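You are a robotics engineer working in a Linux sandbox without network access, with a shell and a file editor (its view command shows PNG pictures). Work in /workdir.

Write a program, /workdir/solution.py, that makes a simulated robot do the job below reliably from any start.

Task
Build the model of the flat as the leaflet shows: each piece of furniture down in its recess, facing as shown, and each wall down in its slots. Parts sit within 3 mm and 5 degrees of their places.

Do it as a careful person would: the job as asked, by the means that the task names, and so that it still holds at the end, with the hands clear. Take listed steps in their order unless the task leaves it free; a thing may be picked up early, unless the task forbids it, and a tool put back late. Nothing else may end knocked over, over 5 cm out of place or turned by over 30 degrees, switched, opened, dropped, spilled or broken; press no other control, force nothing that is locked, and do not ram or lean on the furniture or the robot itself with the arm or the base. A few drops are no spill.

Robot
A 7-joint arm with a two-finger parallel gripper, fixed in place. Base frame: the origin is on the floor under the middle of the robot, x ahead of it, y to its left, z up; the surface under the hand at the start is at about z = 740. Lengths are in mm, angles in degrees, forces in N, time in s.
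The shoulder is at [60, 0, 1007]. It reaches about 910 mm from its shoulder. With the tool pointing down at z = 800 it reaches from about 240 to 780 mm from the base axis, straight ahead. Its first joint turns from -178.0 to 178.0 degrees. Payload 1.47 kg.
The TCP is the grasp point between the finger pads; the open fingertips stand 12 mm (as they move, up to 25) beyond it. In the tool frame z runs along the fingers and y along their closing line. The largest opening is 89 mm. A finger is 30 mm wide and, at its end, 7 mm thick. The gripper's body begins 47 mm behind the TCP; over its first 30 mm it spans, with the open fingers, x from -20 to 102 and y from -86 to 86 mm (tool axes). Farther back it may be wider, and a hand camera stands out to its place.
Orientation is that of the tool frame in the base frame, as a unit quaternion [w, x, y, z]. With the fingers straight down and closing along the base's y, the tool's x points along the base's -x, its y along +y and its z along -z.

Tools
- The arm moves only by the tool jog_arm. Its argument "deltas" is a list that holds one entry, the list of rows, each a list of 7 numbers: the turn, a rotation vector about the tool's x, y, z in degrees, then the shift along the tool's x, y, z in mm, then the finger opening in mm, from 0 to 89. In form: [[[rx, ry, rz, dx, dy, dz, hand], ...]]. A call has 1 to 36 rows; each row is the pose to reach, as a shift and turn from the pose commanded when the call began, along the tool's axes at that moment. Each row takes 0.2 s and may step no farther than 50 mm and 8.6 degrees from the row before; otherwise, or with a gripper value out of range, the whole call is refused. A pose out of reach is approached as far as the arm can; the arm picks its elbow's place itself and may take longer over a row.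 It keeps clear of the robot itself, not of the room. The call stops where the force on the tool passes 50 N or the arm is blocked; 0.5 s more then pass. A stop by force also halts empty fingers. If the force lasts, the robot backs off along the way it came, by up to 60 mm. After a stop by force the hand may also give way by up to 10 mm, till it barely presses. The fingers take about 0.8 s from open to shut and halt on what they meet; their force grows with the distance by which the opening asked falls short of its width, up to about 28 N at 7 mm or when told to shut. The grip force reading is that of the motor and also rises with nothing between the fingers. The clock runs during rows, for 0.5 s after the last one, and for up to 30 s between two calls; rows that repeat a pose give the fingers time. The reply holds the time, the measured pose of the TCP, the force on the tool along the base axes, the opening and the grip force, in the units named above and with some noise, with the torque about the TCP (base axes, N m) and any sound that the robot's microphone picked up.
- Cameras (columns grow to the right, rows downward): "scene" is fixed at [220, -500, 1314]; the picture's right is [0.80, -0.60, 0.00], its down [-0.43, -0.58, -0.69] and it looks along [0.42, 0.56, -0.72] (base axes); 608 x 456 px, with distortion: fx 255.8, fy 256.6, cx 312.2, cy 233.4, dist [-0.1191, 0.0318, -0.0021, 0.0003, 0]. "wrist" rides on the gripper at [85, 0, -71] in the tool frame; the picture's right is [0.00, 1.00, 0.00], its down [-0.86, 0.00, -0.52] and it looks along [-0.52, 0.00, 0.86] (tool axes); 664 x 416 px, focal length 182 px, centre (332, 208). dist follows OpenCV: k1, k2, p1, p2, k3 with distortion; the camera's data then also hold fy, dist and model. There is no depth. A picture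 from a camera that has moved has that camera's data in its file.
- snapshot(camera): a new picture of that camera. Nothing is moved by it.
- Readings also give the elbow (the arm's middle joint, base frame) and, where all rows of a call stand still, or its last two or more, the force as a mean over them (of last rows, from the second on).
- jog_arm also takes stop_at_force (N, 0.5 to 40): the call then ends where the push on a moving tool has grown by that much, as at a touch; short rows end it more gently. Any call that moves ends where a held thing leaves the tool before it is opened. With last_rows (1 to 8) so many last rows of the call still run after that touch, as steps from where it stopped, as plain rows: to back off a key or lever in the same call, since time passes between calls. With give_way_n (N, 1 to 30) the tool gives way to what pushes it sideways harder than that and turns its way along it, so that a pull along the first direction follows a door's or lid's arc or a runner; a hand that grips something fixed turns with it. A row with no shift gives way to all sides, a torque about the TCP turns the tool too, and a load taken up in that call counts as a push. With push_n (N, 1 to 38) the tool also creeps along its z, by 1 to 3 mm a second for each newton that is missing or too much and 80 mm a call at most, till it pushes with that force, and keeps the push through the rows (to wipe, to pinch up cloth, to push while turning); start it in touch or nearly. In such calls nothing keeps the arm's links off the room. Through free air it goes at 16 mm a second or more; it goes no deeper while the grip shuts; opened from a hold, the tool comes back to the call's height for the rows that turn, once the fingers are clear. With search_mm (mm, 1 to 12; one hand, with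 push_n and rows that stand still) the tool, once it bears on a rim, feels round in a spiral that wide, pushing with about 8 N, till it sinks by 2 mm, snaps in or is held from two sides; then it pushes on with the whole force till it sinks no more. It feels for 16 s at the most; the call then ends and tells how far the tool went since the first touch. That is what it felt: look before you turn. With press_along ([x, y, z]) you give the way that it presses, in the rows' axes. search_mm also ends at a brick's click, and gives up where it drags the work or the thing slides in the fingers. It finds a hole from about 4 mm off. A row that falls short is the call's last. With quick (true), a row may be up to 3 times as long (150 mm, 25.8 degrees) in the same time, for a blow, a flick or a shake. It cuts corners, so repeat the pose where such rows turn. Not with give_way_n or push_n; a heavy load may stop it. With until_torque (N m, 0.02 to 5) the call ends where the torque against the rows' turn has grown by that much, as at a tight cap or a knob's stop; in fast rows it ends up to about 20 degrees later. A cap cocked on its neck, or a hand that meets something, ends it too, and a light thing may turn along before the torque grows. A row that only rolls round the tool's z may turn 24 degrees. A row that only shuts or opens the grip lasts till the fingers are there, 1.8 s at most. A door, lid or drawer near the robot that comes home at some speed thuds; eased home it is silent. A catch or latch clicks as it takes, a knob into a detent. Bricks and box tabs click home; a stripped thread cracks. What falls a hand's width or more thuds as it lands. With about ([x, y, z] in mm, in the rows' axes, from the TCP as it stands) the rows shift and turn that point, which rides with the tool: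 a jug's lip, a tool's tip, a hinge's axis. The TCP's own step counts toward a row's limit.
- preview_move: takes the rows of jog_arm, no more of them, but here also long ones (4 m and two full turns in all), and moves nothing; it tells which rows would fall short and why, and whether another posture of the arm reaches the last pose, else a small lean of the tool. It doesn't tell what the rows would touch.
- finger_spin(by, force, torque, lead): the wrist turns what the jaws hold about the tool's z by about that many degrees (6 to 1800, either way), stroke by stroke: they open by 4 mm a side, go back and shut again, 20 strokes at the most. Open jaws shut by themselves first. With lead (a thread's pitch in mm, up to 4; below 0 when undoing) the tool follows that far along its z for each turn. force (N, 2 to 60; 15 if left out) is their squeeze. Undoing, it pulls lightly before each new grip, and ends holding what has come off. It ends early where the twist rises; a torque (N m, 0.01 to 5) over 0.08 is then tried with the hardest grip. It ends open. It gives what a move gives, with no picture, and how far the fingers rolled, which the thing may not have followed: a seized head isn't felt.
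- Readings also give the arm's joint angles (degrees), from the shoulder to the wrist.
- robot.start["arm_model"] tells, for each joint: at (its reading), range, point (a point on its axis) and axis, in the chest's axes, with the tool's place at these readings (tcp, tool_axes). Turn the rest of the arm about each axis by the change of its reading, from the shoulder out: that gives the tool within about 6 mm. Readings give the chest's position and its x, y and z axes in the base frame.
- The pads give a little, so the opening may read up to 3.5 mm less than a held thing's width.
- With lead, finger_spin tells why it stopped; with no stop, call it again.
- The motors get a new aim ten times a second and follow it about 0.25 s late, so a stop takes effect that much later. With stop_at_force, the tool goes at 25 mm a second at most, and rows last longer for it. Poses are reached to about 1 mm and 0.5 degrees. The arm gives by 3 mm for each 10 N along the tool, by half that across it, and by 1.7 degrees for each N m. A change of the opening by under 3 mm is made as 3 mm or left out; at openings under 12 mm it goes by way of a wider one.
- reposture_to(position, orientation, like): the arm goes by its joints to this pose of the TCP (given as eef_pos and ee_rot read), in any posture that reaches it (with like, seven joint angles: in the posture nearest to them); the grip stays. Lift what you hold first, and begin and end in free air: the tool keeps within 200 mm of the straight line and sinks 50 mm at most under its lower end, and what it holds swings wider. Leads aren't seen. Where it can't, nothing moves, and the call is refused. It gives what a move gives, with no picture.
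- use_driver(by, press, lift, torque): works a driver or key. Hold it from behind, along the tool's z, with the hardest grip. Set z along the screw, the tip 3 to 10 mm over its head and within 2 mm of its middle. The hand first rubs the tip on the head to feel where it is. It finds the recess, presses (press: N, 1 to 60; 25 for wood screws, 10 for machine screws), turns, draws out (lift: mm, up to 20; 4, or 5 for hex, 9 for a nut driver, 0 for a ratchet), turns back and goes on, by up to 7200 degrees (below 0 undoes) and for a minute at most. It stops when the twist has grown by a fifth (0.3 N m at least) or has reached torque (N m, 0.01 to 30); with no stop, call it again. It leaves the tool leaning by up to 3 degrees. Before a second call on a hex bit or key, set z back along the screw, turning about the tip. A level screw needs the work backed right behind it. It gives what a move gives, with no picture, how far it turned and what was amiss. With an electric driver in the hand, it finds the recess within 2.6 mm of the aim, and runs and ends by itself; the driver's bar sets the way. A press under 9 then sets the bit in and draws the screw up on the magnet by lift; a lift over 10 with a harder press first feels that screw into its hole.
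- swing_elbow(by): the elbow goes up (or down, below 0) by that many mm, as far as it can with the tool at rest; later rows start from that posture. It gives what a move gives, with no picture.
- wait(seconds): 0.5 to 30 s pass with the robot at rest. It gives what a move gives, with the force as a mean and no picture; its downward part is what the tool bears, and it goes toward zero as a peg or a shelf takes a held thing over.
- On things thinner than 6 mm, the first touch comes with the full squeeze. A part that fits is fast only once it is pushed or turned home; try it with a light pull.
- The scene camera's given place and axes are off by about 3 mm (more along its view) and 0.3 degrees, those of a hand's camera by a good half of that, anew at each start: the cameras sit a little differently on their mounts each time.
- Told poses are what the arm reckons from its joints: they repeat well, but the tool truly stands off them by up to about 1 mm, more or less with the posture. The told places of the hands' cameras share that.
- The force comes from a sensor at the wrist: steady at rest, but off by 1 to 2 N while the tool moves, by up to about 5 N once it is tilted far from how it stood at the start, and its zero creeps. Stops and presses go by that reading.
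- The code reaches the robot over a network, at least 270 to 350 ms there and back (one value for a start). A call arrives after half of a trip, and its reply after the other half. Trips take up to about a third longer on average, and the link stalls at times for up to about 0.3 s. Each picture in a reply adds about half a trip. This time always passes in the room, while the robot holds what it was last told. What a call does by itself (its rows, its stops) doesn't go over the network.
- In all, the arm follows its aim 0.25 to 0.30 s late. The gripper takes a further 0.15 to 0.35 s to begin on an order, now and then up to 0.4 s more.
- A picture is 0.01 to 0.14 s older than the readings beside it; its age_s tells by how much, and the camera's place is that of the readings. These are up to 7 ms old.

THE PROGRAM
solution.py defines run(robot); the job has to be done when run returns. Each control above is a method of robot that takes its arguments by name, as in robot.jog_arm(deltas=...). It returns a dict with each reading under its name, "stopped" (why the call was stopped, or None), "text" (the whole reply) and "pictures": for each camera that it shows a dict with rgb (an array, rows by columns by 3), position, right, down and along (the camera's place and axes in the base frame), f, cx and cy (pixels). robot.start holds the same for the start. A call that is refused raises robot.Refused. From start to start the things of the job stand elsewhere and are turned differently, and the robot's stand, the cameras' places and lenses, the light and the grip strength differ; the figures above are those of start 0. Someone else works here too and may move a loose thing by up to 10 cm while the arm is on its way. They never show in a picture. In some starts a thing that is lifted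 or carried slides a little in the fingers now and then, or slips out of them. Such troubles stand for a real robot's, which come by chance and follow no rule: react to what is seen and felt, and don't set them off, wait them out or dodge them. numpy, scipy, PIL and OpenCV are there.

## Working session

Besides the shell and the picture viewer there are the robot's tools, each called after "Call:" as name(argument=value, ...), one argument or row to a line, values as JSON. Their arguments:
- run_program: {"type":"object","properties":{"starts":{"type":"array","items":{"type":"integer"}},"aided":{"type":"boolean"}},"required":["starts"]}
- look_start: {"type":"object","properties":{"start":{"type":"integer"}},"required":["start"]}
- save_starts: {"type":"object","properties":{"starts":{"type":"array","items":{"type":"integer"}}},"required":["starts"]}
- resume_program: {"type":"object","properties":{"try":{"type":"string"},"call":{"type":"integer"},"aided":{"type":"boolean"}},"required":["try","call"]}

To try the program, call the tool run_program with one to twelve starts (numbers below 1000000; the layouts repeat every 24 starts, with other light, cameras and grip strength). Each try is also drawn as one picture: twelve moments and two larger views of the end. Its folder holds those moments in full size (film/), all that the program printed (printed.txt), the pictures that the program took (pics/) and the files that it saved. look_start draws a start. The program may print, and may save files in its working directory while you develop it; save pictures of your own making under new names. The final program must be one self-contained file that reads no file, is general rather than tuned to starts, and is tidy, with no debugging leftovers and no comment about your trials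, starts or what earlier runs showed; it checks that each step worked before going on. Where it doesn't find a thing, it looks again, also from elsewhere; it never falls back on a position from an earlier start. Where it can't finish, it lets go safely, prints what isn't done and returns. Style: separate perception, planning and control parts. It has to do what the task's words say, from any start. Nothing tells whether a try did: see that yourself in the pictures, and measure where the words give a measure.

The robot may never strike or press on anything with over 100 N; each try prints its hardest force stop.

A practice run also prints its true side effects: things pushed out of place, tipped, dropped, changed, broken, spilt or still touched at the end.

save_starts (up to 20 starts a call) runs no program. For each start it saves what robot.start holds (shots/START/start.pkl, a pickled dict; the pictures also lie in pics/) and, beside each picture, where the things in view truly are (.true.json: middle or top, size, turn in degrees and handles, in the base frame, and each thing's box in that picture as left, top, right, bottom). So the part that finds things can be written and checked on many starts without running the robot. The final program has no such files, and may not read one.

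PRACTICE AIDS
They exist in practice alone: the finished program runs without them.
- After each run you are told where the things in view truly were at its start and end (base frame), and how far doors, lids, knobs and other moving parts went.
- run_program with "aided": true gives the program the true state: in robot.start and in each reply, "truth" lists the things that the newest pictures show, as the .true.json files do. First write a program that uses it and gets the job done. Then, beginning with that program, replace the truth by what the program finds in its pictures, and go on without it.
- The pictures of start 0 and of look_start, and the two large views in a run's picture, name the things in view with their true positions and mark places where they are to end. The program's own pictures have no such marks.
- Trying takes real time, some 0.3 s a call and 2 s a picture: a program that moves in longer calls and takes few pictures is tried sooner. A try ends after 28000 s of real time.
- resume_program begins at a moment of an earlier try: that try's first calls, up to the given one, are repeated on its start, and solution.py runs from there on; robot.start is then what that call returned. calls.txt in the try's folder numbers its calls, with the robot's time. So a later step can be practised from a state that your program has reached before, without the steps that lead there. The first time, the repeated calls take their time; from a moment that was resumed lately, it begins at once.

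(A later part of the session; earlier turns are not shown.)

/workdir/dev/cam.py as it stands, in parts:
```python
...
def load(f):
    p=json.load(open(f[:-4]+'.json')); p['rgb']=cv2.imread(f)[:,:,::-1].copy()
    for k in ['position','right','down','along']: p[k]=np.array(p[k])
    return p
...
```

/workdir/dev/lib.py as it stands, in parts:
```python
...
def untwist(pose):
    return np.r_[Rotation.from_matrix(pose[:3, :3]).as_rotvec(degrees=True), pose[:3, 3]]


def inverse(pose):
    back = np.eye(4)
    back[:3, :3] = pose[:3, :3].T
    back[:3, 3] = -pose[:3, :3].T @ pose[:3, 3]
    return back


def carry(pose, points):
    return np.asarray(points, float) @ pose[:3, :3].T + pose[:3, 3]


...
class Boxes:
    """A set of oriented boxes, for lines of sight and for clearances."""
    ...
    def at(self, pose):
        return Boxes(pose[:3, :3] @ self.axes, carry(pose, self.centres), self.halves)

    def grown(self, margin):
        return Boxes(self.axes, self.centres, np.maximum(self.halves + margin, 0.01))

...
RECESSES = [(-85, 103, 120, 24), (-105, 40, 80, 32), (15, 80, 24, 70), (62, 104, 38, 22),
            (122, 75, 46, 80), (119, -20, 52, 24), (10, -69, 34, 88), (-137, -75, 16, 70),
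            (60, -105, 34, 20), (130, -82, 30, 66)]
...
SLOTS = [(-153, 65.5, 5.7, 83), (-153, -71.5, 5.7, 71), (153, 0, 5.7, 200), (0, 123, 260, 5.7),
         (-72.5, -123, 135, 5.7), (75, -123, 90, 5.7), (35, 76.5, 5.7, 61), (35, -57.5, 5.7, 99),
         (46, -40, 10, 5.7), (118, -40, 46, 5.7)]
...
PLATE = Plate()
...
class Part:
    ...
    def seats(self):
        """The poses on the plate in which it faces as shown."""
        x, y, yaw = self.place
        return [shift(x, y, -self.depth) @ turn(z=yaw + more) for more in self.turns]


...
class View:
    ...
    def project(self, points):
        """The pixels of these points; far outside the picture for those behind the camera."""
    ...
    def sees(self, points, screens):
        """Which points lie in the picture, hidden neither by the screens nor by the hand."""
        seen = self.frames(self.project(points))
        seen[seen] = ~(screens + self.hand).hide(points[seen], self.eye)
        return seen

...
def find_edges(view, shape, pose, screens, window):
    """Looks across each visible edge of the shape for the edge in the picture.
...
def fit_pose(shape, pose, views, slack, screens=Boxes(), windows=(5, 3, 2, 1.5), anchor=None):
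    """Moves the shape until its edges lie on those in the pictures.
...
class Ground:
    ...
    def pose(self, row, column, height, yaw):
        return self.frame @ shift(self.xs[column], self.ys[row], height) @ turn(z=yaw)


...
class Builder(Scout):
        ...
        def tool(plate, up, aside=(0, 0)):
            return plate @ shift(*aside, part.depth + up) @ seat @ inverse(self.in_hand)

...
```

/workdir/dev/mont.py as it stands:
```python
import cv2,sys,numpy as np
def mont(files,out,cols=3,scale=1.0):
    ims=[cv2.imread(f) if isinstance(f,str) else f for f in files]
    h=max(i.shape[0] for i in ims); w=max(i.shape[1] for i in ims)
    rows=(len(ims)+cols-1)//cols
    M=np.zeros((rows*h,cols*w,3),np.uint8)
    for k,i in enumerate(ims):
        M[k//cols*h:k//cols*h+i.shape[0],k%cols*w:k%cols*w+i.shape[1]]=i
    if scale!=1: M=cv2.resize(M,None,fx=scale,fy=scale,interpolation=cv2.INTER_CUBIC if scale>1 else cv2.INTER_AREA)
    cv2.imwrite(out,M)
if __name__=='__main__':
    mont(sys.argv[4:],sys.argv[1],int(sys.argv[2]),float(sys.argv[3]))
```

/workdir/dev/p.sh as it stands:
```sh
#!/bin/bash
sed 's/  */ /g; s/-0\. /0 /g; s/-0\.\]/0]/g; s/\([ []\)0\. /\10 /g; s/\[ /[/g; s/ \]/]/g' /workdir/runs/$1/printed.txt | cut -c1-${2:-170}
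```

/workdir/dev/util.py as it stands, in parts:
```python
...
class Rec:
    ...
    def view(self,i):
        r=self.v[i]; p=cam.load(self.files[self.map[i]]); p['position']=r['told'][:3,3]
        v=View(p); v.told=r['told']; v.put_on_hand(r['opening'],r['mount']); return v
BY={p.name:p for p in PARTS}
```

Call:
run_program(
  starts=[0,1,2,3],
)

```text
start 0: the program ran to its end; ended at 1115 s after 559 calls; force stops 0; side effects: none; picture: runs/017_start0/film.png
truly, at the start (base frame, mm): model sofa middle [384.0, -235.0, 757.0], turned 16.0 degrees; model coffee table middle [380.0, -438.0, 751.0], turned 80.0 degrees; model tv unit middle [509.0, -488.0, 765.0], turned -95.0 degrees; model bed middle [377.0, -352.0, 760.0], turned 98.0 degrees; model bathtub middle [337.0, -87.0, 754.0], turned -92.0 degrees; model washstand middle [735.0, -418.0, 760.0], turned -16.0 degrees; model desk middle [652.0, -309.0, 765.0], turned -7.0 degrees; model kitchen island middle [557.0, -232.0, 761.0], turned -33.0 degrees; model kitchen counter middle [550.0, -329.0, 761.0], turned -161.0 degrees; model larder middle [753.0, -214.0, 783.0], turned -98.0 degrees; model wardrobe middle [720.0, -327.0, 781.0], turned 29.0 degrees; model long inner wall middle [580.0, 299.0, 798.0], turned 5.0 degrees; model short inner wall middle [583.0, 259.0, 798.0], turned 5.0 degrees; model entrance wall middle [573.0, 378.0, 798.0], turned 5.0 degrees; model side wall middle [577.0, 338.0, 798.0], turned 5.0 degrees; model back wall middle [567.0, 458.0, 798.0], turned 5.0 degrees
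truly, at the end (base frame, mm): model sofa middle [446.0, -10.0, 778.0], turned 179.0 degrees; model coffee table middle [446.0, 65.0, 773.0], turned 6.0 degrees; model tv unit middle [442.0, 137.0, 786.0], turned -1.0 degrees; model bed middle [588.0, -124.0, 781.0], turned -91.0 degrees; model bathtub middle [431.0, -129.0, 775.0], turned 178.0 degrees; model washstand middle [409.0, -59.0, 781.0], turned -91.0 degrees; model desk middle [619.0, -67.0, 788.0], turned -91.0 degrees; model kitchen island middle [557.0, 104.0, 782.0], turned 89.0 degrees; model kitchen counter middle [620.0, 84.0, 782.0], turned -91.0 degrees; model larder middle [596.0, -35.0, 801.0], turned -176.0 degrees; model wardrobe middle [494.0, -120.0, 802.0], turned 89.0 degrees; model long inner wall middle [513.0, 0.0, 805.0], turned -7.0 degrees; model short inner wall middle [474.0, -93.0, 805.0], turned -91.0 degrees; model entrance wall middle [517.0, 153.0, 805.0], turned -1.0 degrees; model side wall middle [513.0, -153.0, 805.0], turned 179.0 degrees; model back wall middle [638.0, -2.0, 805.0], turned -91.0 degrees
 -0.04 -2.37] 120 0.98 6.1 [ 0.  -0.4 -0.2]
  hold high [ 0.03  1.3  -0.03 -1.75 -0.07 -2.21] 119 0.9 6.1 [ 0.1 -0.3 -1. ]
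  plate [ 0.   -0.   -0.24  0.69 -1.79  1.15] 946 0.5
  hold low [ 0.04  1.67 -0.03 -2.29 -0.08 -2.16] 119 0.98 6.1 [ 0.1 -0.3 -1.2]
  plate [-0.    0.   -0.65  0.25 -2.36  0.71] 721 0.41
  insert [-0.23 -0.12  0.03  0.01 -0.32 15.16] -> [-0.23 -0.12  0.03  0.11 -0.02 11.26] [-0.5 -0.5 -0.1] [ 0.03 -0.01  0.  ]
  search [-0.12  0.45 -0.08 -1.15  0.73  0.3 ] [ 0.1 -0.7 -0.3] [ 0.    0.1  -0.01]  stopped in row 3: it sank and bears again, or is h
  seated [-0.1   0.33 -0.09 -0.82  0.21 -1.04] 357 0.92
balcony wall
  sight [ 0.3  -1.25  0.46 -0.05] 0.89 0.98
  sight [-0.11  0.02 -0.16 -0.04] 0.95 0.96
  grip 6.1 of 6.01 [-0.2 -0.3 -0.3]
  gripped [ 0.12 -0.06  0.41] 81 0.98
  hold ref [-0.02 -0.99 -0.02  1.15  0.04 -1.8 ] 81 1.0 6.1 [-0.2 -0.3 -0.3]
  hold high [ 0.03 -2.27  0.04  2.6  -0.07 -3.89] 85 0.95 6.1 [ 0.1 -0.1 -1.6]
  plate [ 0.    0.   -0.62  0.34 -3.13  1.16] 1102 0.61
  hold low [-0.   -1.05 -0.    1.23  0.01 -1.88] 81 1.0 6.1 [ 0.   0.1 -1.2]
  plate [ 0.    0.   -0.58  0.45 -2.3   0.56] 849 0.63
  insert [-0.    0.08  0.   -0.2  -0.13 14.8 ] -> [-0.16 -0.09 -0.08  0.29 -0.4   0.87] [ 0.1 -0.3 -1.4] [0.1  0.02 0.01]
  seated [ 0.03 -0.02 -0.02  0.2  -0.06 -0.97] 262 0.89
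back wall
  sight [ 0.22 -1.09  0.57 -0.04] 0.82 0.94
  sight [ 0.07 -0.3   0.   -0.03] 0.78 0.91
  grip 6.1 of 6.01 [ 0.  -0.2 -0.4]
  gripped [-0.28 -0.07 -0.69] 81 0.86
  hold ref [ 0.01 -1.11  0.    1.32 -0.02 -1.14] 81 1.0 6.1 [ 0.  -0.2 -0.4]
  hold high [-0.   -2.55 -0.01  2.66  0.01 -4.6 ] 85 1.0 6.1 [ 0.2 -0.1 -1.7]
  plate [ 0.   -0.   -0.56  0.14 -2.69  0.89] 835 0.56
  hold low [ 0.01 -1.1   0.01  1.3  -0.03 -1.29] 81 1.0 6.1 [ 0.1  0.2 -1.6]
  plate [-0.    0.   -0.56 -0.17  0.25  2.32] 756 0.36
  insert [ 0.   -0.01  0.22 -0.05  0.15 15.29] -> [ 0.08 -0.09  0.22 -0.12  0.68 11.08] [ 0.4  0.1 -0.5] [0.   0.04 0.  ]
  search [ 0.08 -0.09  0.22 -7.84  2.6  10.98] [-1.5  1.6  6.7] [-0.02  0.21 -0.03]  None
  hold low [ 0.02 -1.03  0.01  1.21 -0.04 -1.16] 81 1.0 6.1 [ 0.4  0.  -1.8]
  plate [-0.    0.   -0.61 -0.12 -0.41  1.46] 739 0.35
  insert [ 0.   -0.01 -0.13  2.48 -0.29 11.55] -> [-0.08 -0.09 -0.13  2.71 -0.52 11.63] [ 0.2  0.1 -0.3] [-0.05  0.08  0.01]
  search [ 0.49 -0.01  0.03  1.21 -2.43 -0.46] [ 0.   0.1 -0.1] [-0.02  0.09  0.  ]  stopped in row 3: it sank and bears again, or is h
  seated [ 0.45 -0.28  0.    0.65 -1.02 -2.62] 240 0.91

start 1: the program crashed; ended at 239 s after 124 calls; force stops 0; side effects: none; picture: runs/017_start1/film.png
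truly, at the start (base frame, mm): model sofa middle [305.0, 166.0, 757.0], turned 152.0 degrees; model coffee table middle [682.0, 117.0, 751.0], turned -157.0 degrees; model tv unit middle [441.0, 130.0, 765.0], turned -102.0 degrees; model bed middle [609.0, 36.0, 760.0], turned -16.0 degrees; model bathtub middle [510.0, -22.0, 754.0], turned 83.0 degrees; model washstand middle [699.0, 443.0, 760.0], turned -161.0 degrees; model desk middle [552.0, 138.0, 765.0], turned -121.0 degrees; model kitchen island middle [512.0, 270.0, 761.0], turned -145.0 degrees; model kitchen counter middle [709.0, 274.0, 761.0], turned -128.0 degrees; model larder middle [489.0, 513.0, 783.0], turned 91.0 degrees; model wardrobe middle [595.0, 324.0, 781.0], turned -170.0 degrees; model long inner wall middle [187.0, 651.0, 798.0], turned 33.0 degrees; model short inner wall middle [209.0, 618.0, 798.0], turned 33.0 degrees; model entrance wall middle [144.0, 719.0, 798.0], turned 33.0 degrees; model side wall middle [165.0, 685.0, 798.0], turned 33.0 degrees; model back wall middle [100.0, 786.0, 798.0], turned 33.0 degrees
truly, at the end (base frame, mm): model sofa middle [305.0, 166.0, 757.0], turned 152.0 degrees; model coffee table middle [682.0, 117.0, 751.0], turned -157.0 degrees; model tv unit middle [328.0, 346.0, 792.0], turned -14.0 degrees; model bed middle [609.0, 36.0, 760.0], turned -16.0 degrees; model bathtub middle [510.0, -22.0, 754.0], turned 83.0 degrees; model washstand middle [699.0, 443.0, 760.0], turned -161.0 degrees; model desk middle [552.0, 138.0, 765.0], turned -121.0 degrees; model kitchen island middle [286.0, 504.0, 782.0], turned 135.0 degrees; model kitchen counter middle [344.0, 534.0, 782.0], turned -45.0 degrees; model larder middle [489.0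, 513.0, 783.0], turned 91.0 degrees; model wardrobe middle [595.0, 324.0, 781.0], turned -170.0 degrees; model long inner wall middle [187.0, 651.0, 798.0], turned 33.0 degrees; model short inner wall middle [209.0, 618.0, 798.0], turned 33.0 degrees; model entrance wall middle [144.0, 719.0, 798.0], turned 33.0 degrees; model side wall middle [165.0, 685.0, 798.0], turned 33.0 degrees; model back wall middle [100.0, 786.0, 798.0], turned 33.0 degrees
[ 0.04  0.11 -0.04  0.08  0.07  9.05] -> [ 0.04  0.11 -0.04 -0.41  0.56  0.35] [-0.2 -0.3  0.9] [ 0.01 -0.07  0.05]
  seated [-0.1  -0.38 -0.05 -0.14  0.55  1.19] 122 0.89
kitchen island
  sight [-0.08 -0.49  0.12 -0.01] 0.85 0.91
  sight [ 0.07  0.4  -0.1   0.01] 0.83 0.81
  grip 32.0 of 32.0 [-0.2  0.   1. ]
  gripped [-0.12  0.1  -0.42] 68 0.96
  hold ref [-0.    0.23 -0.   -0.04  0.   -0.32] 68 0.93 32.0 [-0.2  0.   1. ]
  hold high [-0.    0.18 -0.01  0.01  0.04 -0.36] 87 1.0 32.0 [ 0.  -0.1 -0.6]
  plate [ 0.    0.   -0.17  0.39  0.38  0.43] 419 0.78
  hold low [-0.    0.09 -0.01  0.03  0.03 -0.32] 87 0.97 32.0 [ 0.   0.1 -0.4]
  plate [ 0.   -0.   -0.12  0.78  0.27  0.12] 350 0.75
  insert [ 0.15  0.11  0.25 -0.08 -0.41  9.09] -> [ 0.09 -0.04  0.25  0.36  0.19  0.79] [-0.3 -0.5  0.7] [0.05 0.   0.  ]
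  seated [-0.11 -0.18  0.17  0.18 -0.01  0.38] 130 0.92
tv unit
  sight [-0.33  0.1   0.28 -0.  ] 0.91 0.9
  sight [-0.08 -0.36  0.07  0.  ] 0.83 0.89
  grip 15.8 of 16.0 [ 0.1 -0.2  0.6]
  gripped [-0.64 -0.58  0.59] 95 0.65
  hold ref [-0.    1.3  -0.   -1.18  0.   -1.55] 97 0.6 15.8 [ 0.1 -0.2  0.6]
TROUBLE the arm stopped on its way: the held thing left the tool; the commanded pose is now the measured one
Traceback (most recent call last):
  File "solution.py", line 1694, in build
    self.install(part)
    ~~~~~~~~~~~~^^^^^^
  File "solution.py", line 1678, in install
    self.seat(move)
    ~~~~~~~~~^^^^^^
  File "solution.py", line 1624, in seat
    if not self.travel(tool(scene.plate, height, side)):
           ~~~~~~~~~~~^^^^^^^^^^^^^^^^^^^^^^^^^^^^^^^^^
  File "solution.py", line 1414, in travel
    raise Trouble(f"the arm stopped on its way: {arm.stopped}")
<run_path>.Trouble: the arm stopped on its way: the held thing left the tool; the commanded pose is now the measured one

During handling of the above exception, another exception occurred:

Traceback (most recent call last):
  File "solution.py", line 1724, in run
    _run(robot)
    ~~~~^^^^^^^
  File "solution.py", line 1702, in run
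    Builder(Arm(robot)).build()
    ~~~~~~~~~~~~~~~~~~~~~~~~~^^
  File "solution.py", line 1697, in build
    self.back_off()
    ~~~~~~~~~~~~~^^
  File "solution.py", line 1682, in back_off
    raise SystemError("holding")
SystemError: holding

start 2: the program ran to its end; ended at 1088 s after 512 calls; force stops 0; side effects: none; picture: runs/017_start2/film.png
truly, at the start (base frame, mm): model sofa middle [505.0, 155.0, 757.0], turned -161.0 degrees; model coffee table middle [800.0, 180.0, 751.0], turned 140.0 degrees; model tv unit middle [597.0, 45.0, 765.0], turned -79.0 degrees; model bed middle [422.0, 72.0, 760.0], turned -86.0 degrees; model bathtub middle [623.0, -97.0, 754.0], turned 1.0 degrees; model washstand middle [721.0, 272.0, 760.0], turned -167.0 degrees; model desk middle [510.0, 5.0, 765.0], turned -78.0 degrees; model kitchen island middle [657.0, 362.0, 761.0], turned 117.0 degrees; model kitchen counter middle [655.0, 104.0, 761.0], turned 152.0 degrees; model larder middle [720.0, 403.0, 783.0], turned 150.0 degrees; model wardrobe middle [595.0, 199.0, 781.0], turned -87.0 degrees; model long inner wall middle [176.0, 549.0, 798.0], turned 48.0 degrees; model short inner wall middle [206.0, 523.0, 798.0], turned 48.0 degrees; model entrance wall middle [117.0, 603.0, 798.0], turned 48.0 degrees; model side wall middle [146.0, 576.0, 798.0], turned 48.0 degrees; model back wall middle [57.0, 656.0, 798.0], turned 48.0 degrees
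truly, at the end (base frame, mm): model sofa middle [322.0, 312.0, 781.0], turned -134.0 degrees; model coffee table middle [270.0, 364.0, 773.0], turned -145.0 degrees; model tv unit middle [215.0, 412.0, 786.0], turned 44.0 degrees; model bed middle [504.0, 332.0, 781.0], turned -46.0 degrees; model bathtub middle [397.0, 217.0, 775.0], turned 44.0 degrees; model washstand middle [332.0, 250.0, 781.0], turned 134.0 degrees; model desk middle [486.0, 398.0, 787.0], turned -46.0 degrees; model kitchen island middle [315.0, 465.0, 786.0], turned 134.0 degrees; model kitchen counter middle [380.0, 500.0, 782.0], turned -46.0 degrees; model larder middle [390.0, 452.0, 807.0], turned -155.0 degrees; model wardrobe middle [435.0, 268.0, 802.0], turned 134.0 degrees; model long inner wall middle [468.0, 396.0, 795.0], turned 48.0 degrees; model short inner wall middle [397.0, 289.0, 819.0], turned -149.0 degrees; model entrance wall middle [288.0, 541.0, 779.0], turned 48.0 degrees; model side wall middle [472.0, 257.0, 805.0], turned -136.0 degrees; model back wall middle [521.0, 495.0, 760.0], turned -34.0 degrees
0.03]  None
  hold low [-0.01  1.    0.02 -0.62  0.03 -1.39] 119 0.97 6.1 [-0.4 -0.4  0.6]
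  plate [ 0.    0.   -0.73 -1.47 -0.47  0.64] 723 0.63
  insert [ 0.02 -0.22  0.89 -1.67 -0.1  11.01] -> [-0.05 -0.07  0.78 -2.01 -0.25 11.07] [-0.1 -0.4  1. ] [ 0.21 -0.19  0.  ]
  search [ 0.1  -0.01 -0.09 -0.82 -2.71 10.1 ] [0.2 0.2 7.3] [-0.07  0.    0.13]  None
  seated [-0.14  0.03  0.14 -0.28  0.31 -1.29] 359 0.75
balcony wall
  sight [ 0.22 -0.6   1.08 -0.03] 0.89 0.78
  sight [-0.03 -0.29 -0.19 -0.04] 0.9 0.82
  grip 6.1 of 6.02 [-0.4 -1.   2.9]
  gripped [-0.25 -0.07 -0.31] 82 0.98
  hold ref [-0.01 -1.24 -0.02  1.9   0.02 -1.2 ] 86 1.0 6.1 [-0.4 -1.   2.9]
  hold high [-0.04 -2.85 -0.05  3.28  0.09 -4.84] 85 0.98 6.1 [-0.4  0.2 -0.7]
  plate [ 0.    0.   -0.67 -1.51 -0.65  0.81] 1113 0.67
  hold low [-0.01 -1.24 -0.01  1.44  0.02 -0.97] 86 0.97 6.1 [-0.5  0.1 -0.8]
  plate [ 0.    0.   -0.24 -0.8   0.18  0.71] 842 0.5
  insert [ 0.11  0.16 -0.28 -0.27 -0.58 15.35] -> [-0.06 -0.04 -0.17 -0.98 -0.57 10.15] [-0.6  0.1 -0.8] [ 0.02  0.05 -0.03]
  search [-0.52 -0.73 -0.32  0.05 -0.36  0.39] [-0.9  0.   0.6] [0.04 0.09 0.  ]  stopped in row 3: it sank and bears again, or is h
  seated [-0.44 -0.2  -0.03 -0.18 -1.04 -0.17] 422 0.87
back wall
  sight [-0.01 -0.9  -0.3  -0.02] 0.8 0.8
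  sight [-0.02  0.25  0.07 -0.04] 0.86 0.72
  grip 6.1 of 6.02 [-0.7  0.2  0.4]
  gripped [-0.22 -0.24 -0.55] 81 0.89
  hold ref [-0.02 -1.14 -0.03  1.15  0.05 -1.07] 86 1.0 6.1 [-0.7  0.2  0.4]
  hold high [-0.05 -3.01 -0.06  2.64  0.11 -3.95] 85 0.92 6.1 [-0.1  0.3 -0.8]
  plate [ 0.    0.   -0.4  -1.31 -0.67 -0.13] 801 0.47
  met something [ 0.1  0.6 -0.7] [  -0.19   -0.35    0.     -0.13    3.13 -100.02]
  hold low [-0.04 -1.12 -0.05  0.97  0.09 -1.67] 85 0.91 6.1 [ 0.1  0.6 -0.7]
  plate [ 0.    0.   -0.52 -1.24 -1.09 -0.15] 809 0.48
  insert [ 0.26  0.68  0.12  0.33  3.63 31.73] -> [ 0.16  0.63  0.12  0.32  4.52 31.08] [-0.2  0.2  1. ] [-0.09  0.05  0.01]
  search [ 0.68  1.47  2.73  0.38 10.19 28.25] [0.5 0.3 6.7] [ 0.23  0.12 -0.02]  None
  hold low [-0.01 -5.39 -0.01  1.81  0.03 -3.36] 88 0.73 6.1 [ 3.3 -3.6 21.6]
  plate [-0.    0.   -0.2  -1.41  0.44  0.17] 753 0.4
  insert [ 0.7  -0.38 -1.33  2.87  3.27 23.11] -> [ 0.79 -0.59 -1.33  3.08  2.84 20.33] [0.1 0.4 0.7] [-0.08 -0.04  0.04]
  search [ 0.98  2.84 -0.97 -0.83  4.89 10.58] [-0.2  0.3  0.6] [ 0.   -0.01  0.04]  stopped in row 3: it sank and bears again, or is h
  seated [ 0.21  0.06 -0.14 -0.06 -0.36  0.55] 404 0.3

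start 3: the program ran to its end; ended at 1036 s after 495 calls; force stops 0; side effects: none; picture: runs/017_start3/film.png
truly, at the start (base frame, mm): model sofa middle [390.0, -229.0, 757.0], turned 12.0 degrees; model coffee table middle [599.0, -449.0, 751.0], turned 95.0 degrees; model tv unit middle [403.0, -502.0, 765.0], turned 164.0 degrees; model bed middle [304.0, -493.0, 760.0], turned 60.0 degrees; model bathtub middle [460.0, -375.0, 754.0], turned -9.0 degrees; model washstand middle [625.0, -250.0, 760.0], turned 107.0 degrees; model desk middle [364.0, -401.0, 765.0], turned -114.0 degrees; model kitchen island middle [523.0, -248.0, 761.0], turned 153.0 degrees; model kitchen counter middle [292.0, -319.0, 761.0], turned -74.0 degrees; model larder middle [606.0, -378.0, 783.0], turned 14.0 degrees; model wardrobe middle [693.0, -322.0, 781.0], turned -64.0 degrees; model long inner wall middle [488.0, 270.0, 798.0], turned 2.0 degrees; model short inner wall middle [489.0, 230.0, 798.0], turned 2.0 degrees; model entrance wall middle [486.0, 350.0, 798.0], turned 2.0 degrees; model side wall middle [487.0, 310.0, 798.0], turned 2.0 degrees; model back wall middle [483.0, 430.0, 798.0], turned 2.0 degrees
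truly, at the end (base frame, mm): model sofa middle [397.0, -9.0, 781.0], turned -179.0 degrees; model coffee table middle [395.0, 66.0, 773.0], turned -80.0 degrees; model tv unit middle [388.0, 138.0, 786.0], turned 1.0 degrees; model bed middle [540.0, -120.0, 781.0], turned -90.0 degrees; model bathtub middle [386.0, -128.0, 778.0], turned -180.0 degrees; model desk middle [570.0, -60.0, 786.0], turned -90.0 degrees; model kitchen island middle [504.0, 107.0, 782.0], turned 90.0 degrees; model kitchen counter middle [567.0, 87.0, 782.0], turned -89.0 degrees; model larder middle [546.0, -13.0, 807.0], turned -179.0 degrees; model wardrobe middle [446.0, -118.0, 802.0], turned 91.0 degrees; model long inner wall middle [464.0, -33.0, 805.0], turned 0.0 degrees; model short inner wall middle [425.0, -92.0, 805.0], turned -90.0 degrees; model entrance wall middle [463.0, 155.0, 805.0], turned 0.0 degrees; model side wall middle [465.0, -151.0, 805.0], turned -180.0 degrees; model back wall middle [588.0, 3.0, 805.0], turned -90.0 degrees; model balcony wall middle [342.0, 1.0, 805.0], turned -90.0 degrees
0.21  0.18 -1.15] 119 0.71 6.1 [ 0.  -0.2  0.6]
  hold high [-0.06 -0.2   0.06  0.38  0.14 -0.74] 119 0.65 6.1 [-0.3 -0.4 -0.4]
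  plate [-0.    0.    0.27 -2.    0.33  2.06] 868 0.49
  hold low [-0.08  0.35  0.07 -0.36  0.18 -1.43] 119 0.81 6.1 [-0.2 -0.7 -0.1]
  plate [-0.    0.    0.26 -1.41  0.11  1.6 ] 723 0.51
  insert [-0.    0.    0.04 -0.16  0.1  15.18] -> [-0.    0.    0.04  0.04  0.1  10.98] [-0.2 -0.4  1.6] [0.03 0.14 0.  ]
  search [-1.49  0.12  0.04 -3.96 -0.9  -1.41] [ 0.1 -1.   0.2] [ 0.03 -0.07 -0.03]  stopped in row 3: it sank and bears again, or is h
  seated [ 0.49  0.44  0.18  0.66  0.25 -2.84] 421 0.8
balcony wall
  sight [-0.09  1.19  0.03 -0.02] 0.94 0.93
  sight [ 0.09 -0.27  0.17 -0.03] 0.83 0.93
  grip 6.1 of 6.01 [-0.2 -0.3  0.3]
  gripped [0.06 0.05 0.38] 81 0.94
  hold ref [ 0.01 -0.82  0.02  0.95 -0.02 -1.32] 81 1.0 6.1 [-0.2 -0.3  0.3]
  hold high [ 0.03 -1.29  0.04  1.34 -0.06 -2.76] 85 0.69 6.1 [-0.2 -0.4 -0.7]
  plate [ 0.    0.    0.42 -2.54 -2.91  1.03] 1087 0.66
  hold low [ 0.02 -0.92  0.03  1.02 -0.04 -1.57] 81 0.94 6.1 [ 0.1 -0.4 -0.7]
  plate [ 0.    0.    0.6  -1.32 -1.38  0.16] 841 0.56
  insert [ 0.16  0.04 -0.15 -0.33 -0.31 15.15] -> [-0.    0.04 -0.23 -0.23 -0.69  0.45] [-1.2 -0.7  0.6] [ 0.14  0.08 -0.08]
  seated [ 0.24 -0.24 -0.09 -0.3  -0.55 -0.68] 231 0.96
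back wall
  sight [-0.07 -1.28  0.07 -0.02] 0.96 0.95
  sight [-0.04 -0.01 -0.01 -0.02] 0.89 0.88
  grip 6.1 of 6.01 [-0.3 -0.6  0.1]
  gripped [-0.02  0.48  0.24] 81 1.0
  hold ref [-0.01  0.53  0.02 -0.49  0.02 -1.27] 85 1.0 6.1 [-0.3 -0.6  0.1]
  hold high [ 0.    1.9  -0.01 -2.42 -0.   -1.27] 85 0.94 6.1 [-0.2 -0.4 -0.8]
  plate [ 0.    0.    0.44 -1.57 -2.94  0.27] 925 0.62
  hold low [-0.01  0.22  0.02 -0.19  0.03 -1.54] 81 1.0 6.1 [0.  0.4 1.1]
  plate [-0.    0.    0.38 -1.14  1.38  1.04] 747 0.37
  insert [-0.16  0.47  0.06 -1.1  -0.34 16.01] -> [-0.24  0.56  0.06 -1.24 -0.67 13.  ] [-0.2 -0.2  1.1] [ 0.07 -0.02 -0.01]
  search [-0.41  0.07 -0.83 -0.21  2.69 11.09] [-0.2 -2.7  7.9] [ 0.15 -0.01  0.05]  None
  hold low [-0.01  0.7   0.01 -0.72  0.02 -1.36] 85 1.0 6.1 [-0.2 -0.4 -0.6]
  plate [-0.   -0.    0.31 -1.21 -0.27  0.54] 722 0.42
  insert [ 0.16 -0.01  0.94  1.59  0.78 11.6 ] -> [ 0.32 -0.01  0.94  1.99  1.35 11.6 ] [-0.3 -0.1  0.9] [0.28 0.03 0.  ]
  search [-0.82 -1.95  0.13  2.65  3.02 -2.86] [-0.4 -0.9  0.4] [ 0.06  0.06 -0.19]  stopped in row 3: it sank and bears again, or is h
  seated [-0.52  0.47  0.15  0.23  1.2  -2.03] 197 0.98
```

```bash
cd /workdir; for s in 0 1 2 3; do echo "== $s"; dev/p.sh 017_start$s 140 | grep -v "^ plate\|^ grip\|hold \|^ seated\|^ sight" | sed 's/insert \[[^]]*\] ->/ins/; s/\] \[.*\]/]/' | tr '\n' ';' | sed 's/; /|/g' | fold -w 4000; echo; done
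```

```text
== 0
mount [-0.22 0.08 -0.03 1.12 -1.82 -0.49] 5 felt 766.9 plate [-90.07 517.72 0.47 766.84] leaflet [0 -82.8 238.91];walls [('long ', 180.0, 60.0), ('short', 180.0, 100.0), ('side ', 180.0, 20.0), ('entra', 180.0, -20.0), ('balco', 180.0, -60.0), ('back ', ;missing ['bathtub'];kitchen counter|ins [0.17 0.06 -0.08 -0.22 0.36 -0.06];kitchen island|ins [0 -0.16 0.02 -0.2 -0.14 -0.08];tv unit|ins [0 0.06 -0.02 -0.38 -0.24 4.86]|search [0.11 0.18 0.09 -1.75 -0.38 -0.64] stopped in row 3: it sank and bears again, or is h;coffee table|ins [-0.03 0.04 0.12 -0.18 0.02 0.26];sofa|ins [-0.12 -0.03 -0.22 0.15 0.03 0.16];desk|ins [-0.08 -0.13 0.19 0.17 0.43 -0.53];washstand|handles {-1: 0.01, 1: 0.03}|ins [0.01 -0.05 0.21 0.07 -0.01 0.54];bathtub|found again bathtub [0 0. 88.36 336.02 -85.97 739.82]|ins [0.11 0.19 0.12 0.19 -0.33 4.52]|search [-0.8 -0.27 -1.72 -4.54 0.21 -1.88] None;bed|ins [0.07 0.11 -0.16 0.07 0.65 4.64]|search [1.45 0.35 -0.61 -0.74 -4.06 -2.95] stopped in row 3: it sank and bears again, or is h;wardrobe|handles {-1: 0.09, 1: 0.25}|ins [0.09 0.03 -0.25 -0.4 0.19 5.75]|search [0.41 0.2 -0.22 -0.45 3.22 -0.06] stopped in row 3: it sank and bears again, or is h;larder|handles {-1: 0.02, 1: 0.14}|ins [0.06 0.26 0.01 -0.82 0.15 4.86]|search [-0.5 -0.14 -0.03 -5.07 -6.06 4.62] None|ins [0.23 0.1 0.06 0.66 3.05 4.49]|search [0.72 -0.21 -0.04 8.22 -0.8 4.53] None;long inner wall|met something [0.2 -0.4 -1.2]|ins [1.84 -0.99 0.63 7.41 5.34 18.35]|search [2.19 -1.79 5.9 12.08 3. 19.73] None|ins [1.03 -0.66 -0.24 2.29 2.09 19.92]|search [0.8 -1.35 0.45 4.75 2.7 20.65] None;short inner wall|ins [-0.24 -0.08 -0.03 0.52 -0.05 13.69]|search [0.4 -0.07 -0.76 0.56 -1.58 12.8] None|ins [-0.24 -0.08 0.68 -1.46 -1.83 12.55]|search [-0.41 -0.08 -0.29 -0.78 -0.43 0.45] None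;side wall|ins [0.12 -0.14 0.02 0.01 0.44 11.06]|search [1.03 4.1 -0.56 -8.31 -2.57 5.07] None|ins [-0.23 -0.02 0.17 -0.35 -2.22 11.32]|search [-0.34 3.07 -0.29 -1.96 -1.91 4.38] None;entrance wall|ins [-0.23 -0.12 0.03 0.11 -0.02 11.26]|search [-0.12 0.45 -0.08 -1.15 0.73 0.3] stopped in row 3: it sank and bears again, or is h;balcony wall|ins [-0.16 -0.09 -0.08 0.29 -0.4 0.87];back wall|ins [0.08 -0.09 0.22 -0.12 0.68 11.08]|search [0.08 -0.09 0.22 -7.84 2.6 10.98] None|ins [-0.08 -0.09 -0.13 2.71 -0.52 11.63]|search [0.49 -0.01 0.03 1.21 -2.43 -0.46] stopped in row 3: it sank and bears again, or is h;
== 1
== 2
mount [0.07 -0.05 -0.05 1.44 -0.3 1.92] 5 felt 767.8 plate [-45.13 366.43 366.38 767.71] leaflet [11.85 -91.12 221.95];walls [('long ', 180.0, 60.0), ('short', 180.0, 100.0), ('side ', 180.0, 20.0), ('entra', 180.0, -20.0), ('balco', 180.0, -60.0), ('back ', ;missing [];kitchen counter|ins [0.06 0.02 0.11 -0.08 0.15 4.93]|search [1.01 0.42 0.11 1.17 -2.03 0.23] stopped in row 3: it sank and bears again, or is h;kitchen island|ins [0.12 -0.19 -0.09 -0.23 0.22 6.17]|search [-0.58 0.22 -0.09 -0.51 0.46 0.37] stopped in row 3: it sank and bears again, or is h;tv unit|ins [0.04 -0.14 -0.02 0.33 -0.29 6.16]|search [1.79 0.5 -0.74 1.87 3.52 -2.02] stopped in row 3: it sank and bears again, or is h;coffee table|ins [-0.04 0.13 -0.09 -0.04 0.47 0.69];sofa|ins [0.11 -0.13 0.28 0.15 -0.09 5.44]|search [0.07 0.38 0.03 0.56 -0.39 0.04] stopped in row 3: it sank and bears again, or is h;desk|ins [-0.04 -0.07 0.24 0.31 0.51 0.82];washstand|handles {-1: 1.17, 1: 0.01}|ins [-0.12 -0.17 0.1 -0.45 -0.23 0.11];bathtub|ins [0 -0.16 -0.09 0.38 -0.1 -0.41];bed|ins [-0.25 -0.02 -0.03 0.18 -0.22 4.11]|search [0.72 -0.67 -0.6 0.36 -2. -1.79] stopped in row 3: it sank and bears again, or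 is h;wardrobe|handles {-1: 0.21, 1: 3.73}|ins [0.11 -0.06 0.3 0.18 -0.05 -0.22];larder|handles {-1: 0.01, 1: 0.04}|ins [0.17 0.04 -0.08 -0.99 0.37 5.58]|search [-0.73 0.4 -1.6 -1.09 0.11 1.4] None;long inner wall|ins [-0.26 -0.05 -0.25 0.4 0.24 11.93]|search [-0.13 -0.35 -0.98 -1.1 0.11 10.9] None|ins [-0.05 -0.13 0.93 -2.09 0.76 10.73]|search [0.15 0.03 0.83 -1.22 -2.08 10.4] None;short inner wall|met something [-0.5 -0.4 1.1]|ins [0.55 0.46 -0.02 -0.35 3.55 17.33]|search [0.76 0.55 -0.74 3.08 4.61 17.] None|ins [0.23 0.33 0.86 -0.37 1.09 16.93]|search [0.51 -0.05 -0.37 3.63 1.51 16.48] None;side wall|ins [0.04 0.12 -0.05 -0.69 0.35 -0.21];entrance wall|ins [-0.15 -0.02 0.13 0.7 0.47 11.86]|search [0.08 -0.37 -0.74 -1.78 0.36 10.62] None|ins [-0.05 -0.07 0.78 -2.01 -0.25 11.07]|search [0.1 -0.01 -0.09 -0.82 -2.71 10.1] None;balcony wall|ins [-0.06 -0.04 -0.17 -0.98 -0.57 10.15]|search [-0.52 -0.73 -0.32 0.05 -0.36 0.39] stopped in row 3: it sank and bears again, or is h;back wall|met something [0.1 0.6 -0.7]|ins [0.16 0.63 0.12 0.32 4.52 31.08]|search [0.68 1.47 2.73 0.38 10.19 28.25] None|ins [0.79 -0.59 -1.33 3.08 2.84 20.33]|search [0.98 2.84 -0.97 -0.83 4.89 10.58] stopped in row 3: it sank and bears again, or is h;
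== 3
mount [0.03 0.14 -0.2 0.51 1.2 -3.27] 5 felt 767.5 plate [-89.96 467.83 0.21 767.44] leaflet [-4.04 -92.91 233.84];walls [('long ', 180.0, 60.0), ('short', 180.0, 100.0), ('side ', 180.0, 20.0), ('entra', 180.0, -20.0), ('balco', 180.0, -60.0), ('back ', ;missing [];kitchen counter|ins [0 -0.13 0.23 0.23 -0.07 -0.1];kitchen island|ins [0 -0.06 -0.23 0.36 -0.11 0.5];tv unit|ins [0.23 0.09 -0.16 -0.37 0.18 3.37]|search [0.45 -0.49 1.1 -5.24 0.43 0.38] None;coffee table|ins [-0.01 0.15 0.25 0.25 0.33 3.64]|search [-0.17 0.15 0.09 1.94 -1.78 -3.26] stopped in row 3: it sank and bears again, or is h;sofa|ins [0.12 0.31 -0.28 -0.8 -0.2 5.55]|search [0.23 -0.04 0.52 0.8 -0.13 0.05] stopped in row 3: it sank and bears again, or is h;desk|ins [-0.16 -0.12 -0.02 -0.37 0.34 -0.62];washstand|handles {-1: 0.01, 1: 7.37}|ins [0 -0.18 0.15 0.03 -0.22 7.42]|search [0.16 0.14 0.48 0.56 2.66 0.33] stopped in row 3: it sank and bears again, or is h;bathtub|ins [0.12 0.1 -0.06 -0.14 0.48 5.63]|search [0.47 1.82 -0.06 -0.48 0.29 1.13] stopped in row 3: it sank and bears again, or is h;bed|ins [0.08 -0.23 -0.04 -0.06 0.52 6.01]|search [-0.38 -0.23 0.42 1.45 -2.24 -2.18] stopped in row 3: it sank and bears again, or is h;wardrobe|handles {-1: 1.42, 1: 0.06}|ins [0 0.15 -0.03 -0.56 -0.12 5.03]|search [-0.08 0.07 0.3 -0.86 2.97 -1.47] stopped in row 3: it sank and bears again, or is h;larder|handles {-1: 0.19, 1: 0.01}|ins [0.23 -0.05 -0.02 -0.62 0.71 5.08]|search [0.12 0.3 0.44 2.4 0.22 -0.52] None;long inner wall|ins [-0.12 -0.08 -0.04 1.18 -0.23 11.28]|search [-1.38 -0.3 -0.15 -3.09 0.46 -1.19] stopped in row 3: it sank and bears again, or is h;short inner wall|ins [-0.16 0.08 0.28 -0.11 0.55 12.2]|search [0.57 0 -0.85 0.16 -1.08 11.34] None|ins [-0.57 -0.32 0.86 -0.31 -3.02 10.62]|search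 [0 -0.24 1.35 -0.58 -1.89 -0.91] None;side wall|ins [0 0.14 0.1 -0.48 -0.06 10.06]|search [0.24 2.77 0.21 -7.61 -1.19 4.09] None|ins [-0.11 -0.32 -0.22 3.83 -0.59 8.71]|search [0.23 -0.32 0.01 4.52 -0.17 -2.18] stopped in row 3: it sank and bears again, or is h;entrance wall|ins [0 0 0.04 0.04 0.1 10.98]|search [-1.49 0.12 0.04 -3.96 -0.9 -1.41] stopped in row 3: it sank and bears again, or is h;balcony wall|ins [0 0.04 -0.23 -0.23 -0.69 0.45];back wall|ins [-0.24 0.56 0.06 -1.24 -0.67 13.]|search [-0.41 0.07 -0.83 -0.21 2.69 11.09] None|ins [0.32 -0.01 0.94 1.99 1.35 11.6]|search [-0.82 -1.95 0.13 2.65 3.02 -2.86] stopped in row 3: it sank and bears again, or is h;
```

```bash
cd /workdir; cat >> dev/util.py <<'E'
def crop(view,items,centre,half=60,scale=4,screens=Boxes(),dots=True):
    u=view.project(np.array([centre]))[0]; x0,y0=(u-half).astype(int)
    M=np.float32([[scale,0,(-x0+.5)*scale-.5],[0,scale,(-y0+.5)*scale-.5]])
    im=cv2.warpAffine(view.rgb[:,:,::-1].copy(),M,(2*half*scale,)*2,flags=cv2.INTER_CUBIC)
    for (sh,po),col in zip(items,[(0,0,255),(0,255,0),(255,0,255)]):
        P=carry(po,sh.edge_points); P=P[view.sees(P,screens+sum((s.blocks.grown(-.05).at(p) for s,p in items),Boxes()))]
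        for q in (view.project(P)-[x0,y0]+.5)*scale-.5: cv2.circle(im,(int(round(q[0]*16)),int(round(q[1]*16))),16,col,-1,cv2.LINE_AA,4)
    return im
def events(R):
    """per part: list of fits in order"""
    E=[];cur=None
    for f in R.fits:
        by=f['by']
        if f['name'] in BY and ('pick' in by or 'seat' in by):
            if cur is None or cur['name']!=f['name'] or ('sight' in by and cur['grip'] is not None): cur=dict(name=f['name'],sight=[],grip=None,hold=[],plate=[],seated=None); E.append(cur)
            if 'sight' in by: cur['sight'].append(f)
            elif by[-1]=='pick': cur['grip']=f
            elif by[-1]=='check_hold': cur['hold'].append(f)
            elif by[-1]=='seat': cur['seated']=f
        elif f['name']=='Assembly': cur['plate'].append(f)
    return [e for e in E if e['grip'] is not None]
E
cat > dev/t16.py <<'E'
from util import *
R=Rec('017_start2'); ims=[]
for e in events(R):
    if e['name'] in('kitchen island','tv unit','sofa','bed','larder','kitchen counter'):
        h=e['hold'][2]; v=R.view(h['views'][0]); p=BY[e['name']]
        ims.append(crop(v,[(p.shape,h['pose']),(PLATE,e['plate'][1]['out'])],carry(h['pose'],[0,0,p.shape.size[2]/2])+0.25*p.shape.size[:2].max()*v.tool[:3,0],half=62,scale=4))
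mont(ims,'dev/m1.png',3)
E
python dev/t16.py
```

```text
(no output)
```

View /workdir/dev/m1.png

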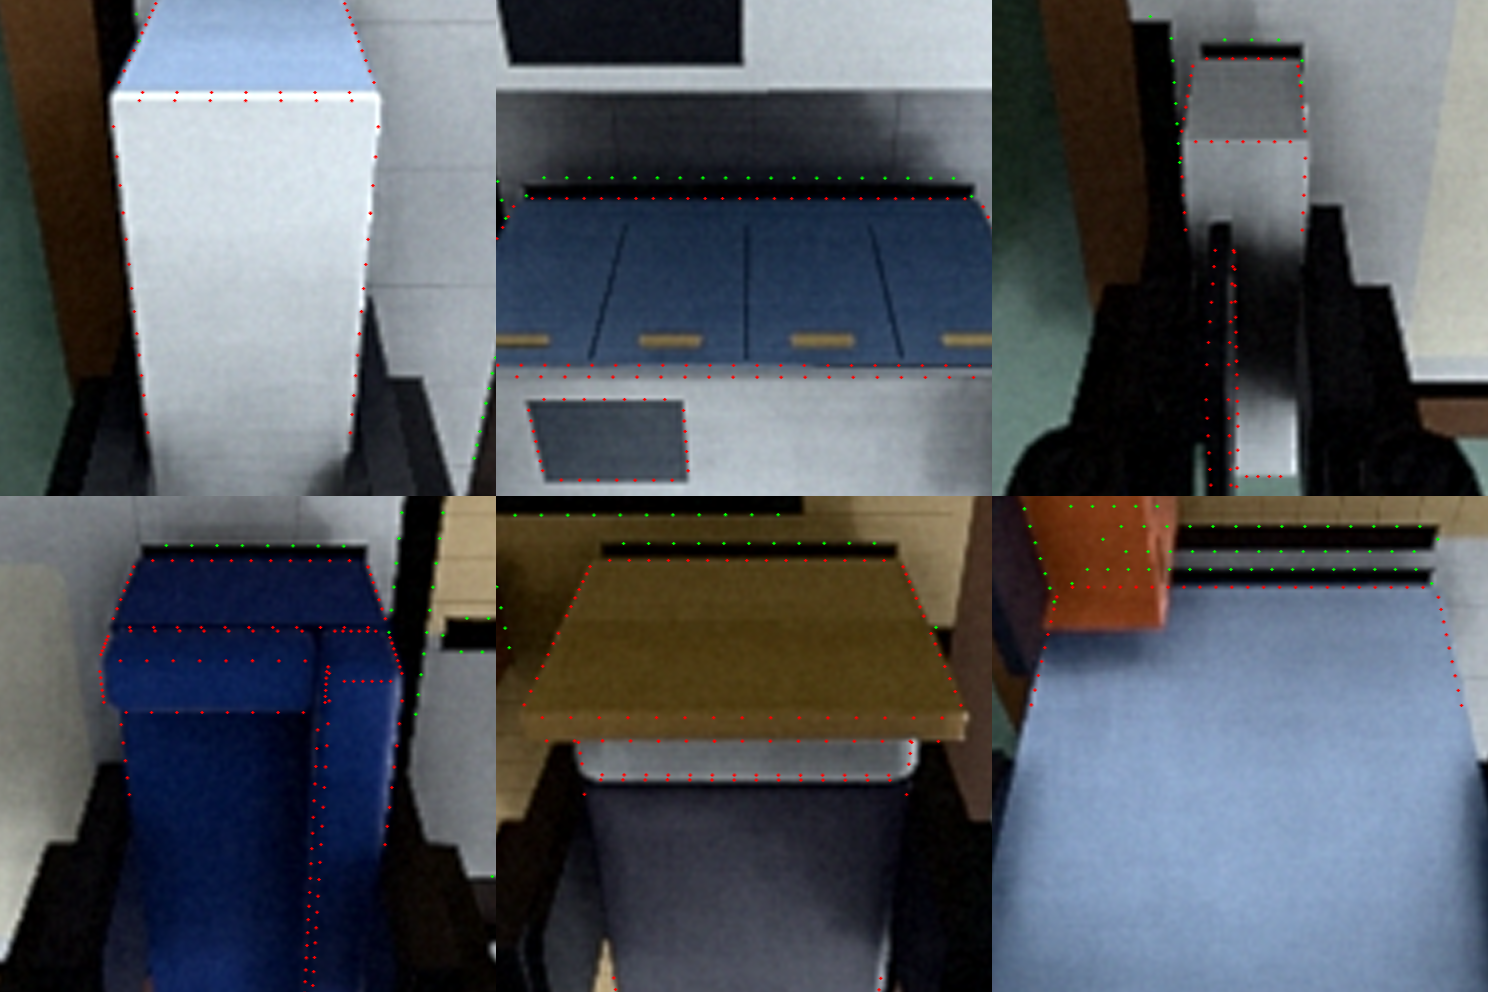

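```bash
cd /workdir; cat > dev/t17.py <<'E'
from util import *
rows=[]
for run in ['017_start0','017_start1','017_start2','017_start3']:
    R=Rec(run); print(run,R.v[0]['focal'],R.v[0]['centre'],{k:v for k,v in json.load(open(R.files[3][:-4]+'.json')).items() if k not in('position','right','down','along')})
    seated={}
    for e in events(R)[:9]:
        p=BY[e['name']]
        for h,f in list(zip(e['hold'][1:],e['plate']))[:2]:
            v=R.view(f['views'][0]); scr=Boxes(*f['screens'])+sum((q.shape.hull.grown(1.5).at(f['out']@s) for q,s in seated.items()),Boxes())
            g=fit_pose(PLATE,f['out'],[v],[1,1,1,3,3,3],scr,(3,2,1.5,1.5))
            pts,n,px,w=find_edges(v,PLATE,g.pose,scr,2)
            idx=[np.abs(PLATE.edge_points-q).sum(1).argmin() for q in pts]
            X=carry(g.pose,pts); u=v.project(X); miss=((px-u)*n).sum(1)
            k=((v.project(X+PLATE.edge_light[idx]@g.pose[:3,:3].T*.1)-u)*n).sum(1)/.1
            far=((X-v.eye)*(PLATE.edge_light[idx]@g.pose[:3,:3].T)).sum(1)>0
            rows.append(np.c_[idx,miss*np.sign(k),np.abs(k),w,far,u,miss[:,None]*n])
            if run[-1]=='2': print(e['name'],untwist(inverse(f['out'])@g.pose),round(f['share'],2),round(g.share,2),g.count)
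        seated[p]=p.seats()[0]
A=np.concatenate(rows); A=A[(A[:,3]>.4)&(A[:,2]>.5)]; np.save('dev/res.npy',A)
print('near/far px',np.median(A[A[:,4]==0,1]),np.median(A[A[:,4]==1,1]))
P=PLATE.edge_points[A[:,0].astype(int)]; L=PLATE.edge_light[A[:,0].astype(int)]
for x,y,a,b in RECESSES+SLOTS+[(-65,-70,28,28)]:
    m=(np.abs(P[:,0]-x)<a/2+.5)&(np.abs(P[:,1]-y)<b/2+.5); o=[]
    for d in [(-1,0),(1,0),(0,-1),(0,1)]:
        mm=m&(L[:,:2]@d>.8)
        o.append('/'.join(f"{np.median(A[mm&(A[:,4]==fr),1]/A[mm&(A[:,4]==fr),2]):+.2f}" if (mm&(A[:,4]==fr)).sum()>3 else '  -  ' for fr in (0,1)))
    print(f"{x:6},{y:6}",'  '.join(o))
E
python dev/t17.py
```

```text
017_start0 [182.5 182.5] [331.5 207.5] {'f': 182.5, 'cx': 332.0, 'cy': 208.0, 'age_s': 0.023}
017_start1 [182.5 182.5] [331.5 207.5] {'f': 182.5, 'cx': 332.0, 'cy': 208.0, 'age_s': 0.103}
017_start2 [182.5 182.5] [331.5 207.5] {'f': 182.5, 'cx': 332.0, 'cy': 208.0, 'age_s': 0.105}
kitchen counter [ 0.1   0.15 -0.02  0.02  0.01 -0.05] 0.99 0.98 341
kitchen counter [ 0.06  0.16  0.    0.06  0.03 -0.2 ] 0.9 0.91 251
kitchen island [-0.03  0.08 -0.03 -0.    0.04  0.13] 0.84 1.0 480
kitchen island [ 0.01  0.12  0.22  0.35 -0.95  0.  ] 0.62 0.98 398
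tv unit [-0.17  0.15  0.02 -0.02 -0.05 -0.1 ] 0.94 1.0 287
tv unit [-0.08  0.14  0.1  -0.08 -0.08 -0.05] 0.88 0.98 233
coffee table [-0.09 -0.01  0.21 -0.08  0.18 -0.45] 0.82 1.0 199
coffee table [-0.03  0.01 -0.3  -0.96 -0.17  0.57] 0.53 0.99 173
sofa [-0.01  0.1   0.05  0.06 -0.08  0.12] 0.81 1.0 269
sofa [-0.15  0.03 -0.05  0.08  0.11 -0.08] 0.8 0.98 236
desk [ 0.03  0.05 -0.03 -0.21  0.21  0.26] 0.77 1.0 325
desk [-0.01  0.04 -0.05 -0.14  0.16  0.12] 0.78 1.0 305
washstand [ 0.07  0.09  0.01  0.    0.1  -0.13] 0.81 1.0 403
washstand [ 0.01  0.2  -0.    0.01  0.14  0.17] 0.83 0.93 318
bathtub [-0.09  0.17 -0.09  0.    0.31 -0.16] 0.74 0.98 191
bathtub [-0.17  0.11 -0.08  0.04  0.22 -0.23] 0.61 0.94 176
bed [-0.01  0.03 -0.09 -0.11  0.12 -0.62] 0.8 1.0 145
bed [-0.14  0.26 -0.19 -0.32  0.01 -0.  ] 0.71 0.96 125
017_start3 [182.5 182.5] [331.5 207.5] {'f': 182.5, 'cx': 332.0, 'cy': 208.0, 'age_s': 0.034}
near/far px 0.08569184468339112 0.12869853028087058
   -85,   103   -  /  -    +0.29/  -    +0.08/+0.08    -  /+0.31
  -105,    40 +0.40/+0.18  +0.29/+0.01  +0.05/+0.13  +0.22/+0.15
    15,    80 +0.09/+0.03  +0.05/+0.20  +0.04/+0.05  +0.41/+0.26
    62,   104 +0.11/  -    +0.35/+0.12  +0.23/+0.03  +0.21/+0.28
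   122,    75 +0.07/+0.06  +0.30/+0.26  +0.08/+0.10  +0.28/+0.16
   119,   -20 +0.06/+0.20  +0.29/+0.24  +0.12/+0.06  +0.19/+0.11
    10,   -69 +0.08/+0.14    -  /+0.14  +0.25/+0.07  +0.11/+0.06
  -137,   -75 +0.30/+0.22  +0.04/+0.08    -  /+0.12  +0.05/  -  
    60,  -105 +0.14/+0.38  +0.17/+0.10  +0.28/+0.19  +0.11/+0.11
   130,   -82 +0.09/+0.04  +0.24/+0.17    -  /+0.19  +0.15/+0.18
  -153,  65.5   -  /  -    +0.04/+0.01  +0.27/+0.09    -  /+0.48
  -153, -71.5   -  /  -    +0.14/+0.01    -  /+0.12  +0.03/  -  
   153,     0 +0.03/  -      -  /  -    +0.37/+0.17  +0.36/+0.10
     0,   123   -  /+0.27  +0.23/+0.09  +0.04/+0.02    -  /  -  
 -72.5,  -123   -  /+0.04    -  /+0.12    -  /  -    -0.00/+0.01
    75,  -123 +0.09/+0.13  +0.20/+0.06    -  /  -    +0.04/+0.04
    35,  76.5 +0.05/-0.00  +0.10/+0.09  +0.02/+0.08    -  /+0.27
    35, -57.5 +0.07/+0.14  +0.15/+0.12    -  /+0.23  +0.24/+0.16
    46,   -40 +0.21/+0.26  +0.34/+0.18  +0.19/+0.13  +0.10/+0.08
   118,   -40 +0.12/+0.20  +0.28/+0.24  +0.13/+0.07  +0.10/+0.09
   -65,   -70 +0.12/+0.08  +0.22/+0.14  +0.31/+0.18  +0.07/+0.13
```

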